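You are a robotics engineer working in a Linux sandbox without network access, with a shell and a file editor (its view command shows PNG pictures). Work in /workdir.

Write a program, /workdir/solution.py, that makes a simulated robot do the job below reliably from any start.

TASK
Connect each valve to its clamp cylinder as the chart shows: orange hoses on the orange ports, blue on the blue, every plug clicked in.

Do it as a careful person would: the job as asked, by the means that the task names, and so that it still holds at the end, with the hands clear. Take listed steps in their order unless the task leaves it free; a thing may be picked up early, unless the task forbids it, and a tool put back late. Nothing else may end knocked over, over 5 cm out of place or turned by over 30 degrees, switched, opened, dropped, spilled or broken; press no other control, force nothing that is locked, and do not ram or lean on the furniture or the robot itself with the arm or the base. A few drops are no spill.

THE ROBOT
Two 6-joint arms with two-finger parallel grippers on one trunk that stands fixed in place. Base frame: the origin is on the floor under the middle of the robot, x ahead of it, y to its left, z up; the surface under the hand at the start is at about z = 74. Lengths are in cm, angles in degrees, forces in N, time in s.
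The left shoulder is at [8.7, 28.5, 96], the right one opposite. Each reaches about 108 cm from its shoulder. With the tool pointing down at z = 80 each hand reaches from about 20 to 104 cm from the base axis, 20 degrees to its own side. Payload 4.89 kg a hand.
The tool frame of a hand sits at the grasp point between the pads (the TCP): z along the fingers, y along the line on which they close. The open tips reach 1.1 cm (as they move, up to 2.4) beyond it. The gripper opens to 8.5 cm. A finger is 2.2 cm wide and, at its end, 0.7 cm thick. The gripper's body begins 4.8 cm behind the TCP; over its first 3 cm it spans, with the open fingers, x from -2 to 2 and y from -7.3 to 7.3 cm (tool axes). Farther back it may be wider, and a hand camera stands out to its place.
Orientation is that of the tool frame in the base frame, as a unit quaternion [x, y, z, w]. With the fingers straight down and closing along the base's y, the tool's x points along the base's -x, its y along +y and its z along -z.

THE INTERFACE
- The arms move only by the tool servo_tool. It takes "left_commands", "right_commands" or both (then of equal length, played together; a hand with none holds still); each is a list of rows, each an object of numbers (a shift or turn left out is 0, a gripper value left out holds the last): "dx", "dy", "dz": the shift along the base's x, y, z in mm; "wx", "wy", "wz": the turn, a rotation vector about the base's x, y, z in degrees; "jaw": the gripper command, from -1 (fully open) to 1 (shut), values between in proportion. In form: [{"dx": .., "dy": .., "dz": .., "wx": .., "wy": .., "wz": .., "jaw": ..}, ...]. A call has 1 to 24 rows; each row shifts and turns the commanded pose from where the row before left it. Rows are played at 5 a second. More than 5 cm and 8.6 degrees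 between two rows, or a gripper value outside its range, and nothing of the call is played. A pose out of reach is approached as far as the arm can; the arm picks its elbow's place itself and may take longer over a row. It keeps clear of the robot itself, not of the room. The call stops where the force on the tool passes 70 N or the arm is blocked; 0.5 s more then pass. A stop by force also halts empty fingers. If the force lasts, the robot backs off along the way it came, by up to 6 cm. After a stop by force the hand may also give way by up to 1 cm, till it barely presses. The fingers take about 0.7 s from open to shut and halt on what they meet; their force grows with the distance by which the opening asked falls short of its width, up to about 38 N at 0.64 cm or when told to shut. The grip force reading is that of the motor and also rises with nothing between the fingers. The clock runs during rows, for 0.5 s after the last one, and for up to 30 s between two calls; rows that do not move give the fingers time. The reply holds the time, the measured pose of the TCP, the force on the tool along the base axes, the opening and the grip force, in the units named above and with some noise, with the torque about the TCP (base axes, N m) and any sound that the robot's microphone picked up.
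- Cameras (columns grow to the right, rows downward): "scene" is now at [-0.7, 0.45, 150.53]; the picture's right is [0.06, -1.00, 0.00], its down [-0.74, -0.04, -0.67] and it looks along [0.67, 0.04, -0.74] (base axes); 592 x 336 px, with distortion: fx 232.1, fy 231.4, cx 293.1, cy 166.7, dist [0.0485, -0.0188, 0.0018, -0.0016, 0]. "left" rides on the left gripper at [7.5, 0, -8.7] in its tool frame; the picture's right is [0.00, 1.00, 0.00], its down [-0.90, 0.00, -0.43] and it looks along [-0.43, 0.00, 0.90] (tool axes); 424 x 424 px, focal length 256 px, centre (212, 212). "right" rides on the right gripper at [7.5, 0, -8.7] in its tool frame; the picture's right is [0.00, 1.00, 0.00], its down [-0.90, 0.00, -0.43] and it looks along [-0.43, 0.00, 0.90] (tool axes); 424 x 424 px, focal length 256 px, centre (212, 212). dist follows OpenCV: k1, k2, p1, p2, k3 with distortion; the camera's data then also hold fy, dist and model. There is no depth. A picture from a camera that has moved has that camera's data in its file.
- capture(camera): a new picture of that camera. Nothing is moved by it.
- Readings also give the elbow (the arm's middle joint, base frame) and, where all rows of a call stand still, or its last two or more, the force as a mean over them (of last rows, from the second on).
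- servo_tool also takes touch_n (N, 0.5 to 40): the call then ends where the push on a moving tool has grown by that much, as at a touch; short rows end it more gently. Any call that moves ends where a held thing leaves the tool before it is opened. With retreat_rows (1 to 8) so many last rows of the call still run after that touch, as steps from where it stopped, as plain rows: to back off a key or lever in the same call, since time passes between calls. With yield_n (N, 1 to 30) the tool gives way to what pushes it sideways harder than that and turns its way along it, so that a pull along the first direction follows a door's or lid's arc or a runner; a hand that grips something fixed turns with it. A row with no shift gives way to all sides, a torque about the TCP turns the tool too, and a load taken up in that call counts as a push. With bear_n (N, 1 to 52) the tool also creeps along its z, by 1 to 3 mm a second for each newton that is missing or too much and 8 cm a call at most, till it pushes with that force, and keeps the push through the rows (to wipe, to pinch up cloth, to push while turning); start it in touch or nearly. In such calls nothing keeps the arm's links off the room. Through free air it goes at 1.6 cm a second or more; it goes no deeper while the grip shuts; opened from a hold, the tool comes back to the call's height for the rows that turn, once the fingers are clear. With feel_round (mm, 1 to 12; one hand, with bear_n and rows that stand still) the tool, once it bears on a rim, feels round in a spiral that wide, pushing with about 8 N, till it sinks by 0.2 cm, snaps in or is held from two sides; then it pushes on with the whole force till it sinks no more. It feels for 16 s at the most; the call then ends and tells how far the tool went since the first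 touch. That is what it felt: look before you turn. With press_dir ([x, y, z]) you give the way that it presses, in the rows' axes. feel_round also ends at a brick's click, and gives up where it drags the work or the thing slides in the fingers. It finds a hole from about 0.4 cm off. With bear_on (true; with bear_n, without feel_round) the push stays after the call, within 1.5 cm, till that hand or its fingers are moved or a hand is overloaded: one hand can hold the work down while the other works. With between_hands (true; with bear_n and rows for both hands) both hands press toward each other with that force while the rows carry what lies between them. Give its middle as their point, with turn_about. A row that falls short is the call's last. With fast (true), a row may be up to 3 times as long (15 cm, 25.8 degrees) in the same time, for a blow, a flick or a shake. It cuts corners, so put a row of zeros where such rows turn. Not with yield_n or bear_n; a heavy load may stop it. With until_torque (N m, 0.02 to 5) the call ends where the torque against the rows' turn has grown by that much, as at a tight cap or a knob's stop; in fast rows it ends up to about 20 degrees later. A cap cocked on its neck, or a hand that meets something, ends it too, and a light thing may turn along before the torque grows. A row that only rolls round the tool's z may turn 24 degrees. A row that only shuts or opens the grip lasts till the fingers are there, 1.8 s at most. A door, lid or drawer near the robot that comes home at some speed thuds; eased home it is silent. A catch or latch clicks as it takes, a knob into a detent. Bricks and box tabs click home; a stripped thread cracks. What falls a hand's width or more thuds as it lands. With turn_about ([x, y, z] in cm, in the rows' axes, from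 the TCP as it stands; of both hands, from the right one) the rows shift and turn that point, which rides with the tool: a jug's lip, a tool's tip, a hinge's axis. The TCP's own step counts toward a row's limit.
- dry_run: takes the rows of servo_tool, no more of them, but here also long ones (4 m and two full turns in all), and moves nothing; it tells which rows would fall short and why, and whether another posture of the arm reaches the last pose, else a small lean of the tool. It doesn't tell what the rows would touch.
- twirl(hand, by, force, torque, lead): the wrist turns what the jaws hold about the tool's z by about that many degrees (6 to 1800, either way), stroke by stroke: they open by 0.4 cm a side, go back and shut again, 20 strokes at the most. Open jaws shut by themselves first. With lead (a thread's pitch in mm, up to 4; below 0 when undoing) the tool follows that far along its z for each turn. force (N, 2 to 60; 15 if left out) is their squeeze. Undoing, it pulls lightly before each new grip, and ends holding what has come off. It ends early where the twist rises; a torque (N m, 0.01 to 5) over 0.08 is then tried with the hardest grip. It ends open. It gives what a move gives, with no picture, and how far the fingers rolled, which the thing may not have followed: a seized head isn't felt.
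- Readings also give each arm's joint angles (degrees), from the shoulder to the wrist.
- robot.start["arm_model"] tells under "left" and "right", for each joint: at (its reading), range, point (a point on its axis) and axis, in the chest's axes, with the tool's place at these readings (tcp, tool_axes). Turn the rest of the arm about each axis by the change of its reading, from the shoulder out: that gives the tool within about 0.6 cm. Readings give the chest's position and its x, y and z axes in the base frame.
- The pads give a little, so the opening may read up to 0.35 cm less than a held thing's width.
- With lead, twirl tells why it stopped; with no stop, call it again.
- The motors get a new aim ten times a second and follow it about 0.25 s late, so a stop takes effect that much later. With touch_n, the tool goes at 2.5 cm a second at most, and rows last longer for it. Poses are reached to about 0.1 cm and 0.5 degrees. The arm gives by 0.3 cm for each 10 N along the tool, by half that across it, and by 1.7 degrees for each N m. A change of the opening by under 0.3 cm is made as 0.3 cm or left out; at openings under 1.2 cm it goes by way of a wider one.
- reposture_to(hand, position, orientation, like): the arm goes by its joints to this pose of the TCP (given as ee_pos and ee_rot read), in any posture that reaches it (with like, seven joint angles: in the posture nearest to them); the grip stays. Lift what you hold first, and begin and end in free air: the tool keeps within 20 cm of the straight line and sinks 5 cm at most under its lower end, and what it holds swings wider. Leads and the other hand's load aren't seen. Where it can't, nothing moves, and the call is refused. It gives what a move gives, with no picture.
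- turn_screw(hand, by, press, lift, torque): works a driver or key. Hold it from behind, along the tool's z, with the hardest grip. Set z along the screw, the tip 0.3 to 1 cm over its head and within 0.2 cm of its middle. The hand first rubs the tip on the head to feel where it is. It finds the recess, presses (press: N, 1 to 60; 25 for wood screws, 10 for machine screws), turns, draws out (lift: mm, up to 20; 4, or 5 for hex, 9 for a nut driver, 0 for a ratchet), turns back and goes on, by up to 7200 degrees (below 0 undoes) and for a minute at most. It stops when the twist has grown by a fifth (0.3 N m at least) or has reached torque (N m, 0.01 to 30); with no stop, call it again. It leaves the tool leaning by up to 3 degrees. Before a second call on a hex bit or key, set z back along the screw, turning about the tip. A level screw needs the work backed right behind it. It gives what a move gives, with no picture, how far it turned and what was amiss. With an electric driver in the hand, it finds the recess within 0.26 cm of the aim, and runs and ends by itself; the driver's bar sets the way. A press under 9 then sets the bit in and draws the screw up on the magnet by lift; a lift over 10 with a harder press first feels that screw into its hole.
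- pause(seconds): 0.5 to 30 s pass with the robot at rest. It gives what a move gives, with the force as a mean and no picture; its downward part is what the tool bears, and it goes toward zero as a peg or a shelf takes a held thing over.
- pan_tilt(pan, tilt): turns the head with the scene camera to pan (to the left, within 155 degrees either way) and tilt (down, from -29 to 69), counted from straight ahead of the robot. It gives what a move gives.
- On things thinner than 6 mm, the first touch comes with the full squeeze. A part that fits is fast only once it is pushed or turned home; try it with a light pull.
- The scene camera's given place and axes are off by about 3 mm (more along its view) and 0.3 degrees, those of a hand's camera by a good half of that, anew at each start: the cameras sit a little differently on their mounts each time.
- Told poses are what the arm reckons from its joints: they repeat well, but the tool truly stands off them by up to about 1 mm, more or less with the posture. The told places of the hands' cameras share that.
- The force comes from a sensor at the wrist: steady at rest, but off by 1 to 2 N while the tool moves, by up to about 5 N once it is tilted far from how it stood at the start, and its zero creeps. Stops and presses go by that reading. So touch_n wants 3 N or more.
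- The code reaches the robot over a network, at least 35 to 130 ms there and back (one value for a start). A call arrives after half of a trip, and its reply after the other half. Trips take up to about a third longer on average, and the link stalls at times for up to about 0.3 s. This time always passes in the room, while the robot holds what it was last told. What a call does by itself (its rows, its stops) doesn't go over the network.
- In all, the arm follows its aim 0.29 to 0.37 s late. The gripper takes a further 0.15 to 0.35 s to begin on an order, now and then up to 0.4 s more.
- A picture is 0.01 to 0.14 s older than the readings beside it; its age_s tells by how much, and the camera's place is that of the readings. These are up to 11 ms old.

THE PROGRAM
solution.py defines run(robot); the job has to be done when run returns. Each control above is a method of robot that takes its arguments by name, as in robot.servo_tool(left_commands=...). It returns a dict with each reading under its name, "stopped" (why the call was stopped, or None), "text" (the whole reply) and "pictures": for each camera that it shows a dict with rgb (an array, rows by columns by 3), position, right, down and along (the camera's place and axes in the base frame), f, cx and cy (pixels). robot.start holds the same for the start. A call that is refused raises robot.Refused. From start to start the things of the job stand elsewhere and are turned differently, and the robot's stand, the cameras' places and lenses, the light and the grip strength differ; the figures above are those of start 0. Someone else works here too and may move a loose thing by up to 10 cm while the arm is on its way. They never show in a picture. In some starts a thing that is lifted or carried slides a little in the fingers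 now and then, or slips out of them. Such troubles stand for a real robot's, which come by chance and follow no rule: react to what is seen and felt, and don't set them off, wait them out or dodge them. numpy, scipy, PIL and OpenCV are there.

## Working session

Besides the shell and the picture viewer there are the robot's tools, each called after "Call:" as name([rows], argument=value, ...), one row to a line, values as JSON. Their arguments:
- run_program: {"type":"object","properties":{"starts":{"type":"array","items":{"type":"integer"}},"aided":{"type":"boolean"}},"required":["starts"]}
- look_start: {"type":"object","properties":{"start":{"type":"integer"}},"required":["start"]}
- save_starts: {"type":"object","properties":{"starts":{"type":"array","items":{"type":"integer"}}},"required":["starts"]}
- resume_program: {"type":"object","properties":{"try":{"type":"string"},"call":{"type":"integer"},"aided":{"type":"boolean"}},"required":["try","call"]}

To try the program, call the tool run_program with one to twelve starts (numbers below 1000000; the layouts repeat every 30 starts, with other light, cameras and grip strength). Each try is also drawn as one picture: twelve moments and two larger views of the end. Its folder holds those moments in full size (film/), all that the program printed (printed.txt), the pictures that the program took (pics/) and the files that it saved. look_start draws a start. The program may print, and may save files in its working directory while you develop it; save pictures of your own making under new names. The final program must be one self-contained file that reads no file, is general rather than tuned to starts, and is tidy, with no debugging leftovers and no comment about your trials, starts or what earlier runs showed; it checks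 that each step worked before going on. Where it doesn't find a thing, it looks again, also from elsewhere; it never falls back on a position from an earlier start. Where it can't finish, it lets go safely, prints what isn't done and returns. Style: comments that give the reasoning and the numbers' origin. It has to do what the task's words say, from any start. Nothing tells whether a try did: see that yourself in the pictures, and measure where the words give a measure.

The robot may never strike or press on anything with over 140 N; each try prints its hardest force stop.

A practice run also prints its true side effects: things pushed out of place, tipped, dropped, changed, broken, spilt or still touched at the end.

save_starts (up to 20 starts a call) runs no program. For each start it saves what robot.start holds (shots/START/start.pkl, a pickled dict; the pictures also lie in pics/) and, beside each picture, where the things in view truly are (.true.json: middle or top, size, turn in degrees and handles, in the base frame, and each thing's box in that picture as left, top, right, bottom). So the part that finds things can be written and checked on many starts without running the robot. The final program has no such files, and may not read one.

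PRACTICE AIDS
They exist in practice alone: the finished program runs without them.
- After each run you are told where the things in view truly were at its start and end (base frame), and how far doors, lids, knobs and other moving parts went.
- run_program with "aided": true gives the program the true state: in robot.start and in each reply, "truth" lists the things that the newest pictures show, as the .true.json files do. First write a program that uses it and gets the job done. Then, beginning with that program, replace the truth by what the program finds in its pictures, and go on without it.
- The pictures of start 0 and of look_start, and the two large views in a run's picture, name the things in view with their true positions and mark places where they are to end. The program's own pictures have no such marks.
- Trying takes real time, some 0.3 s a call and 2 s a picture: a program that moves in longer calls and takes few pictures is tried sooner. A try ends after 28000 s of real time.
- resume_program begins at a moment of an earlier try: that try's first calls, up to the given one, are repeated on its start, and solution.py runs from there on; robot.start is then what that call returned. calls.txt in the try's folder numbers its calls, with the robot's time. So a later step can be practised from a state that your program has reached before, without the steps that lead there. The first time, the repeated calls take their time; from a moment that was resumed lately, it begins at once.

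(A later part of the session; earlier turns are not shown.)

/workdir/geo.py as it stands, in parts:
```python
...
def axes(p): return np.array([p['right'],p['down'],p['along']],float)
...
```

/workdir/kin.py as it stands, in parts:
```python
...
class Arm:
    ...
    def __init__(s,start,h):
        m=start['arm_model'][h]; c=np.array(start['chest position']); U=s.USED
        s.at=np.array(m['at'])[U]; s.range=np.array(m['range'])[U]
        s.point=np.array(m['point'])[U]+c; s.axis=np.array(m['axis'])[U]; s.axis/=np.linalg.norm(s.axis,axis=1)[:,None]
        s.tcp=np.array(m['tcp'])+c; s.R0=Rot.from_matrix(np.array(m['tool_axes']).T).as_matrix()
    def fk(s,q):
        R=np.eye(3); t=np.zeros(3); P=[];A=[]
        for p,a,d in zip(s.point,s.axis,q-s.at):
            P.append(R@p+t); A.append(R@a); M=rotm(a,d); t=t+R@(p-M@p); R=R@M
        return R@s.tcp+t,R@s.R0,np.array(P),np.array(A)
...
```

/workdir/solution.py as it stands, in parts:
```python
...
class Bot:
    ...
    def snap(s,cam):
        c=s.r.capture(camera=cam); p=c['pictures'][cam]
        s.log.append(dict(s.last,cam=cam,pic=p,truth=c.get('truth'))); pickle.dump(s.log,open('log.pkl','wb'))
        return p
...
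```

View /workdir/v/a.png

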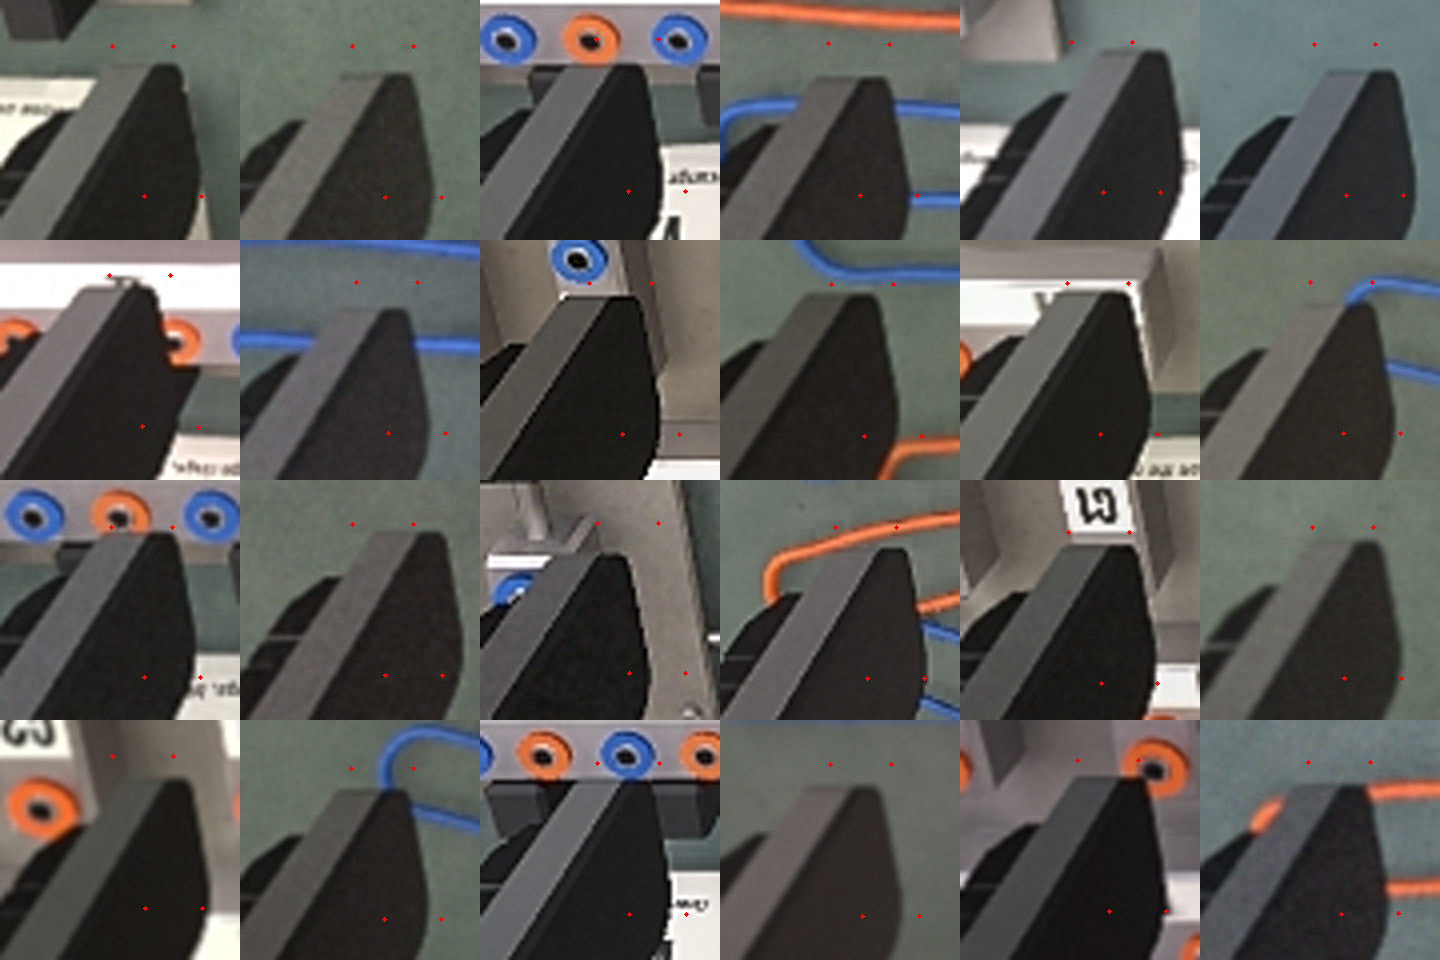

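```bash
cd /workdir/src && cat > a_geometry.py <<'E'
from collections import namedtuple
from itertools import permutations, product

import cv2
import numpy as np
from scipy.optimize import least_squares
from scipy.spatial import cKDTree
from scipy.spatial.transform import Rotation

# ---------------------------------------------------------------- sizes (cm, degrees)
# The sizes of the parts were measured in the hand cameras' pictures.
TABLE = 74.0                     # given by the task
ORANGE, BLUE = 0, 1
COLOUR_NAMES = ("orange", "blue")

# The rig's frame: origin in the middle of the valves' row of ports, at the ports' top;
# x away from the robot, y to the left. Valves and cylinders count from the left, as
# they do on the chart. Ports 0 to 7 are the valves', 8 to 15 the cylinders';
# even ones are orange, odd ones blue.
PORTS = np.array([(0, y + side, 0) for y in (11.1, 3.7, -3.7, -11.1) for side in (1.8, -1.8)]
                 + [(x, y, 0) for y in (12, 4, -4, -12) for x in (-9.07, -15.67)], float)
PORT_HEIGHT = 5.0                # over the table
RING_OUTER, RING_INNER, RING_THICK = 1.22, 0.62, 0.3
RIG_LOW, RIG_HIGH = np.array([-24.0, -15.5, -5.0]), np.array([5.0, 15.5, 0.0])

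# A plug, from its tip: metal nose and collar, coloured sleeve, metal ferrule, hose.
SLEEVE_RADIUS, SLEEVE_HALF = 0.81, 1.025
TIP_AHEAD = 3.2                  # the tip, from the sleeve's middle
SEAT_DEPTH = 1.4                 # the tip of a plug that has clicked in, under the port's top

PAD_HALF, PAD_END = 1.1, 2.35    # the pads in the tool frame, when nearly shut
OPEN = 8.52                      # the widest opening

UP = np.array([0.0, 0.0, 1.0])


class Trouble(Exception):
    """A step has not worked; the job takes stock and goes on from what it finds."""


# ---------------------------------------------------------------- geometry
def unit(v):
    return v / np.linalg.norm(v, axis=-1, keepdims=True)


def dot(a, b):
    return np.sum(a * b, axis=-1)


def toward(azimuth):
    """The level direction at that angle from the base's x."""
    a = np.radians(azimuth)
    return np.stack([np.cos(a), np.sin(a), np.zeros_like(a)], -1)


def azimuth_of(v):
    return np.degrees(np.arctan2(v[..., 1], v[..., 0]))


def wrap(angle):
    return (angle + 180) % 360 - 180


def angle_between(a, b):
    return np.degrees(np.arccos(np.clip(dot(unit(a), unit(b)), -1, 1)))


def attitude(azimuth, tilt, bank=0.0):
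    """Tool axes with the camera's side toward azimuth and the gripper leaning that way by tilt."""
    angles = np.stack(np.broadcast_arrays(azimuth, tilt, bank + 180.0), -1)
    return Rotation.from_euler("ZYX", angles, degrees=True).as_matrix()


def frame(z, x):
    """Axes with that z, and with x as near to the given one as it can be."""
    z = unit(z)
    x = unit(x - z * dot(x, z))
    return np.column_stack([x, np.cross(z, x), z])


class Pose(namedtuple("Pose", "p R")):
    """A frame's origin and its axes (the columns of R), in the base frame."""

    def place(self, local):
        return self.p + np.asarray(local) @ self.R.T

    def local(self, point):
        return (np.asarray(point) - self.p) @ self.R

    def shifted(self, step):
        return Pose(self.p + step, self.R)

    def backed(self, distance):
        return self.shifted(-distance * self.R[:, 2])

    def at_height(self, z):
        return self.shifted((z - self.p[2]) * UP)


class Plug(namedtuple("Plug", "centre axis")):
    """The middle of a plug's sleeve and the direction of its tip."""

    @property
    def tip(self):
        return self.centre + TIP_AHEAD * self.axis

    def seen_from(self, pose):
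        return Plug(pose.local(self.centre), self.axis @ pose.R)

    def carried_by(self, pose):
        return Plug(pose.place(self.centre), pose.R @ self.axis)


def standing(tip):
    return Plug(tip + TIP_AHEAD * UP, -UP)


def grip_for(slant, depth):
    """Where a plug is to lie in the tool frame.

    It is slanted against the fingers, so that its hose passes the gripper's body and the
    hand's camera sees it from the side. Its axis runs `depth` inside the pads' rear corner.
    Their front corner is 1.35 ahead of the sleeve's middle: that leaves it 0.45 over the
    port when the plug is home.
    """
    s, c = np.sin(np.radians(slant)), np.cos(np.radians(slant))
    axis, across = np.array([s, 0, c]), np.array([c, 0, -s])
    along = PAD_HALF * s + PAD_END * c - 1.35
    aside = -PAD_HALF * c - PAD_END * s + depth
    return Plug(along * axis + aside * across, axis)


def pose_for(grip, plug, side):
    """The tool pose that puts a plug held as `grip` at `plug`, with the camera toward `side`."""
    R = frame(plug.axis, side) @ frame(grip.axis, np.array([1.0, 0, 0])).T
    return Pose(plug.centre - R @ grip.centre, R)


E
cat > b_arms.py <<'E'
# ---------------------------------------------------------------- the arms
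# Spheres (x, y, z, radius; tool frame) round the gripper behind its fingers, as the other
# hand's camera shows it: camera and stalk, cable box, finger linkages, body and wrist.
GRIPPER = np.array([(7.5, 0, -8.7, 2.1), (5, 0, -10.5, 1.3), (-3.8, 0, -8.5, 2.0),
                    (0, 3.6, -4, 2.2), (0, -3.6, -4, 2.2), (0, 0, -8.5, 3.9),
                    (0, 0, -13, 4.0), (0, 0, -18, 4.2)])
CAMERA = np.array([7.5, 0, -8.7])
CAMERA_TILT = 25.4               # between the camera's view and the fingers


class Hand:
    """One arm: its geometry, the pose it was last told, and the plug that it holds."""

    def __init__(self, name, start):
        self.name = name
        self.side = 1 if name == "left" else -1
        self.aim = None
        self.grip = None         # the held plug, in the tool frame
        model = start["arm_model"][name]
        # Of the seven joints listed, the third is fixed.
        joints = np.delete(np.array(model["point"], float), 2, 0) + start["chest position"]
        normal = unit(np.array(model["axis"][1], float))
        tcp = np.array(model["tcp"]) + start["chest position"]
        roll_axis, bend_axis = (unit(np.array(model["axis"][i], float)) for i in (6, 5))
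        centre = joints[4] + bend_axis * dot(joints[5] - joints[4], bend_axis)

        def span(a, b):
            return np.linalg.norm(np.cross(b - a, normal))

        self.shoulder = joints[0]
        self.upper, self.fore = span(joints[1], joints[2]), span(joints[2], joints[3])
        self.knuckle = span(joints[3], centre)
        self.offset = dot(centre - joints[0], normal)
        self.length = abs(dot(tcp - centre, roll_axis))

    def posture(self, p, R):
        """For many tool poses: the arm's heading, how far (degrees) its joints stay from their
        limits and from singular postures, and spheres round its links (centres, radii)."""
        centre = p - self.length * R[:, :, 2]
        arm = centre - self.shoulder
        level = np.maximum(np.hypot(arm[:, 0], arm[:, 1]), abs(self.offset))
        heading = azimuth_of(arm) - np.degrees(np.arcsin(self.offset / level))
        ahead, normal = toward(heading), toward(heading + 90)
        knuckle = unit(np.cross(R[:, :, 2], normal))
        wrist = centre - self.knuckle * knuckle
        fore_end = wrist - self.offset * normal
        reach = np.linalg.norm(fore_end - self.shoulder, axis=1)
        line = unit(fore_end - self.shoulder)
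        along = (self.upper ** 2 - self.fore ** 2 + reach ** 2) / (2 * reach)
        out = np.sqrt(np.maximum(self.upper ** 2 - along ** 2, 0))
        elbow = self.shoulder + along[:, None] * line + out[:, None] * np.cross(line, normal)
        fold = np.degrees(np.arccos(np.clip(
            (reach ** 2 - self.upper ** 2 - self.fore ** 2) / (2 * self.upper * self.fore), -1, 1)))
        bend = angle_between(R[:, :, 2], normal)
        roll = angle_between(R[:, :, 0], -knuckle)
        slack = np.min([fold - 15, 155 - fold, bend - 20, 160 - bend, 170 - roll,
                        dot(line, ahead) * 90], axis=0)
        links = [(centre, 6.0), (wrist, 7.5), (fore_end, 6.0), (elbow, 7.0),
                 (elbow + self.offset * normal, 7.0)]
        links += [(fore_end + (elbow - fore_end) * k / 4, 5.0) for k in (1, 2, 3)]
        centres = np.concatenate([p[:, None] + GRIPPER[:, :3] @ R.transpose(0, 2, 1),
                                  np.stack([c for c, _ in links], 1)], 1)
        return heading, slack, centres, np.r_[GRIPPER[:, 3], [r for _, r in links]]

    def angles(self, pose):
        """Azimuth, tilt and bank. The roll joint ends where the camera's side points along the
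        arm, so the azimuth is counted from there: between two such, the wrist never winds up."""
        azimuth, tilt, bank = Rotation.from_matrix(pose.R).as_euler("ZYX", degrees=True)
        heading = self.posture(pose.p[None], pose.R[None])[0][0]
        return np.array([heading + (azimuth - heading) % 360, tilt, wrap(bank - 180)])

    def path(self, a, b, shares):
        """Positions and axes at those shares of the way from pose a to pose b."""
        first, last, s = self.angles(a), self.angles(b), np.asarray(shares)[:, None]
        return a.p + s * (b.p - a.p), attitude(*(first + s * (last - first)).T)

    def sweep(self, *poses):
        """The joints' least slack and the links' spheres on the way through those poses."""
        legs = [self.path(a, b, np.linspace(0, 1, 8)) for a, b in zip(poses, poses[1:])]
        p, R = map(np.concatenate, zip(*legs)) if legs else (poses[0].p[None], poses[0].R[None])
        _, slack, centres, radii = self.posture(p, R)
        return slack.min(), centres, radii


def camera_pose(position, azimuth, tilt):
    """The tool pose that puts its camera at that position."""
    R = attitude(azimuth, tilt)
    return Pose(np.asarray(position) - R @ CAMERA, R)


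class Driver:
    """Plays moves on the robot and keeps its latest readings."""

    def __init__(self, robot):
        self.robot = robot
        self.now = robot.start
        self.sounds = []
        self.left, self.right = self.hands = [Hand(name, robot.start) for name in ("left", "right")]
        self.resync()

    def other(self, hand):
        return self.right if hand is self.left else self.left

    def reading(self, hand, name):
        return np.array(self.now[f"{hand.name}_{name}"], float)

    def pose(self, hand):
        return Pose(self.reading(hand, "ee_pos"), Rotation.from_quat(self.reading(hand, "ee_rot")).as_matrix())

    def resync(self, hands=None):
        for hand in hands or self.hands:
            hand.aim = self.pose(hand)

    def note(self, reply):
        self.now = reply
        if reply.get("heard"):
            self.sounds.append(str(reply["heard"]))

    def play(self, rows, **options):
        """One call with {hand: rows}; tells why it stopped, if it did."""
        self.note(self.robot.servo_tool(**{f"{hand.name}_commands": r for hand, r in rows.items()}, **options))
        return self.now["stopped"]

    def move(self, goals, step=4.8, **options):
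        """Brings {hand: pose} there together, at up to `step` cm a row. Each call starts and ends
        gently, so that a hanging hose swings little; that puts its top speed at 1.5 times the mean."""
        starts = {hand: hand.aim for hand in goals}
        rows_needed = 1.5 * max(max(np.linalg.norm(goal.p - hand.aim.p) / step,
                                    np.linalg.norm(hand.angles(goal) - hand.angles(hand.aim)) / 8.0)
                                for hand, goal in goals.items())
        calls = max(1, int(np.ceil(rows_needed / 24)))
        t = np.linspace(0, 1, max(2, int(np.ceil(rows_needed / calls))) + 1)
        for call in range(calls):
            rows = {}
            for hand, goal in goals.items():
                p, R = hand.path(starts[hand], goal, (call + t * t * (3 - 2 * t)) / calls)
                turns = Rotation.from_matrix(R[1:] @ R[:-1].transpose(0, 2, 1)).as_rotvec(degrees=True)
                rows[hand] = [dict(zip(("dx", "dy", "dz", "wx", "wy", "wz"), map(float, row)))
                              for row in np.c_[10 * np.diff(p, axis=0), turns]]
                hand.aim = Pose(p[-1], R[-1])
            stopped = self.play(rows, **options)
            short = [hand for hand in goals if np.linalg.norm(self.pose(hand).p - hand.aim.p) > 1.0]
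            if stopped or short:
                self.resync(goals)
                raise Trouble(f"a move ended early: {stopped or 'out of reach'}")

    def open_to(self, hands, gap):
        self.play({hand: [{"jaw": float(1 - 2 * gap / OPEN)}] for hand in hands})

    def pause(self, seconds):
        self.note(self.robot.pause(seconds=seconds))

    def look(self, camera):
        return View(self.robot.capture(camera=camera)["pictures"][camera])


E
cat > c_view.py <<'E'
# ---------------------------------------------------------------- pictures
class View:
    """A picture with its camera, and for each colour a map of how strongly it shows."""

    def __init__(self, picture):
        self.position = np.array(picture["position"], float)
        self.axes = np.array([picture[k] for k in ("right", "down", "along")], float)
        self.focal = np.array([picture["f"], picture.get("fy", picture["f"])])
        self.middle = np.array([picture["cx"], picture["cy"]]) - 0.5     # from corners to pixel centres
        self.dist = picture.get("dist")
        self.rgb = np.asarray(picture["rgb"], np.float32)
        red, _, blue = np.moveaxis(self.rgb, 2, 0)
        # Red less blue, as a share of the brightness: about 0.5 on the orange parts, -0.4 on the
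        # blue ones and under 0.15 on bench and metal. The 40 keeps the grain of dark parts out.
        warmth = (red - blue) / (self.rgb.sum(2) + 40)
        self.colour = (warmth, -warmth)

    def project(self, points):
        c = (np.asarray(points) - self.position) @ self.axes.T
        x, y = np.moveaxis(c[..., :2] / np.maximum(c[..., 2:], 1e-3), -1, 0)
        if self.dist is not None:
            k1, k2, p1, p2, k3 = self.dist
            r2 = np.minimum(x * x + y * y, 3.0)       # the lens model holds only within the picture
            gain = 1 + r2 * (k1 + r2 * (k2 + r2 * k3))
            x, y = (x * gain + 2 * p1 * x * y + p2 * (r2 + 2 * x * x),
                    y * gain + p1 * (r2 + 2 * y * y) + 2 * p2 * x * y)
        return np.stack([x, y], -1) * self.focal + self.middle

    def rays(self, pixels):
        """Directions through pixels of a hand's camera, which has no distortion."""
        xy = (np.asarray(pixels, float) - self.middle) / self.focal
        return unit(np.concatenate([xy, np.ones_like(xy[..., :1])], -1) @ self.axes)

    def sample(self, image, pixels, outside=0.0):
        flat = np.clip(pixels, -1e4, 1e4).astype(np.float32).reshape(-1, pixels.shape[-2], 2)
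        values = cv2.remap(image, flat, None, cv2.INTER_LINEAR, borderValue=outside)
        return values.reshape(pixels.shape[:-1] + image.shape[2:])

    def shade(self, colour, points):
        return self.sample(self.colour[colour], self.project(points))


def grid(low, high, z, pitch):
    """Points on a level plane; the first index runs along x."""
    x, y = (np.arange(a, b, pitch) for a, b in zip(low, high))
    return np.stack(np.broadcast_arrays(x[:, None], y[None, :], z), -1)


def rig_pose(x, y, z, yaw):
    return Pose(np.array([x, y, z]), Rotation.from_euler("z", yaw, degrees=True).as_matrix())


def spot_rig(view):
    """The rig's rough pose, by laying the pattern of its 16 rings over the bench; or None."""
    pitch = 0.25
    plane = grid((25, -60), (120, 60), TABLE + PORT_HEIGHT, pitch)
    warmth = view.shade(ORANGE, plane)
    spots = cv2.GaussianBlur(warmth, (0, 0), 0.6 / pitch) - cv2.GaussianBlur(warmth, (0, 0), 1.8 / pitch)
    spots = np.tanh(spots / 0.15)                     # no single ring may outweigh the others
    best = (0.35, None)                               # a full match scores 0.55 to 0.75
    for yaw in range(-30, 31):
        cells = np.round(rig_pose(0, 0, 0, yaw).place(PORTS)[:, :2] / pitch).astype(int)
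        score = sum((-1) ** k * np.roll(spots, tuple(-cell), (0, 1)) for k, cell in enumerate(cells)) / 16
        at = np.unravel_index(score.argmax(), score.shape)
        if score[at] > best[0]:
            best = (score[at], rig_pose(*plane[at], yaw))
    return best[1]


E
cat > x_data.py <<'E'
def run(robot):
    d=Driver(robot); L,R=d.left,d.right
    rig=spot_rig(View(robot.start['pictures']['scene'])); print(rig.p)
    def survey(h): return camera_pose(rig.place([-15,h.side*36,29]),-h.side*90,-CAMERA_TILT)
    for h in d.hands: print(h.sweep(h.aim,survey(h))[0])
    d.move({h:survey(h) for h in d.hands})
    d.look('left'); d.look('right'); d.look('scene')
    for pos,az,t in (([-20,0,24],180,62),([-26,0,22],180,20),([-25,4,8],180,38)):
        g=camera_pose(rig.place(pos),az,t); print(L.sweep(L.aim,g)[0])
        d.move({L:g}); d.look('left'); print(np.round(d.pose(L).p-g.p,2),d.now['left_joint angles'])
    d.move({L:L.aim.at_height(105)}); d.move({L:survey(L)})
    for pos,az,t in (([-8,-20,22],255,20),([0,-12,8],265,38)):
        g=camera_pose(rig.place(pos),az,t); print(R.sweep(R.aim,g)[0])
        d.move({R:g}); d.look('right'); print(np.round(d.pose(R).p-g.p,2),d.now['right_joint angles'])
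E
cd .. && cat src/a_geometry.py src/b_arms.py src/c_view.py src/x_data.py > solution.py && python3 - <<'E'
import pickle,time
from solution import *
import kin
np.set_printoptions(precision=2,suppress=True,linewidth=160)
s=pickle.load(open('shots/0/start.pkl','rb'))
t=time.time(); print(spot_rig(View(s['pictures']['scene'])).p,time.time()-t)
for n in('left','right'):
    h=Hand(n,s); a=kin.Arm(s,n); print(h.shoulder,h.upper,h.fore,h.knuckle,h.offset,h.length)
    for q in ([10,40,100,120,50,100],[-20,30,80,60,130,-120]):
        p,R,P,A=a.fk(np.array(q,float)); hd,sl,c,r=h.posture(p[None],R[None]); print(hd,sl,h.angles(Pose(p,R))); print(P[2:5],c[0,8:12])
print(grip_for(36,.7),grip_for(40,1.25))
E
```

```text
[74.25  4.25 79.  ] 0.24165010452270508
[ 6.   41.99 95.98] 42.49843453755578 39.19614011434162 10.00100375138981 -13.39998009998522 24.20500190282533
[-10.01] [30.] [286.71 -32.38 -31.53]
[[ 32.79  36.56 128.53]
 [ 57.6   32.18  98.51]
 [ 55.39  19.67  98.51]] [[ 64.64  18.04  95.09]
 [ 55.39  19.67  98.51]
 [ 57.72  32.87  98.51]
 [ 32.9   37.24 128.53]]
[20.] [30.] [61.57  1.44 60.49]
[[ 26.21  48.6  132.78]
 [ 60.82  61.2  119.38]
 [ 65.16  49.26 119.38]] [[ 71.21  51.46 111.71]
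 [ 65.17  49.26 119.37]
 [ 60.59  61.85 119.37]
 [ 25.97  49.26 132.78]]
[  6.   -42.01  95.98] 42.49684148471288 39.20568437181869 9.999802116939497 13.397659066105529 24.20700281067906
[10.01] [30.] [ 73.29 -32.37  31.54]
[[ 32.78 -36.58 128.53]
 [ 57.59 -32.2   98.5 ]
 [ 55.39 -19.69  98.5 ]] [[ 64.64 -18.06  95.08]
 [ 55.39 -19.69  98.5 ]
 [ 57.72 -32.88  98.5 ]
 [ 32.9  -37.26 128.53]]
[-20.] [30.] [298.43   1.45 -60.5 ]
[[ 26.21 -48.62 132.78]
 [ 60.83 -61.21 119.37]
 [ 65.17 -49.28 119.37]] [[ 71.21 -51.49 111.71]
 [ 65.17 -49.29 119.37]
 [ 60.59 -61.88 119.37]
 [ 25.97 -49.28 132.78]]
Plug(centre=array([-0.57,  0.  ,  1.89]), axis=array([0.59, 0.  , 0.81])) Plug(centre=array([-0.1,  0. ,  1.6]), axis=array([0.64, 0.  , 0.77]))
```

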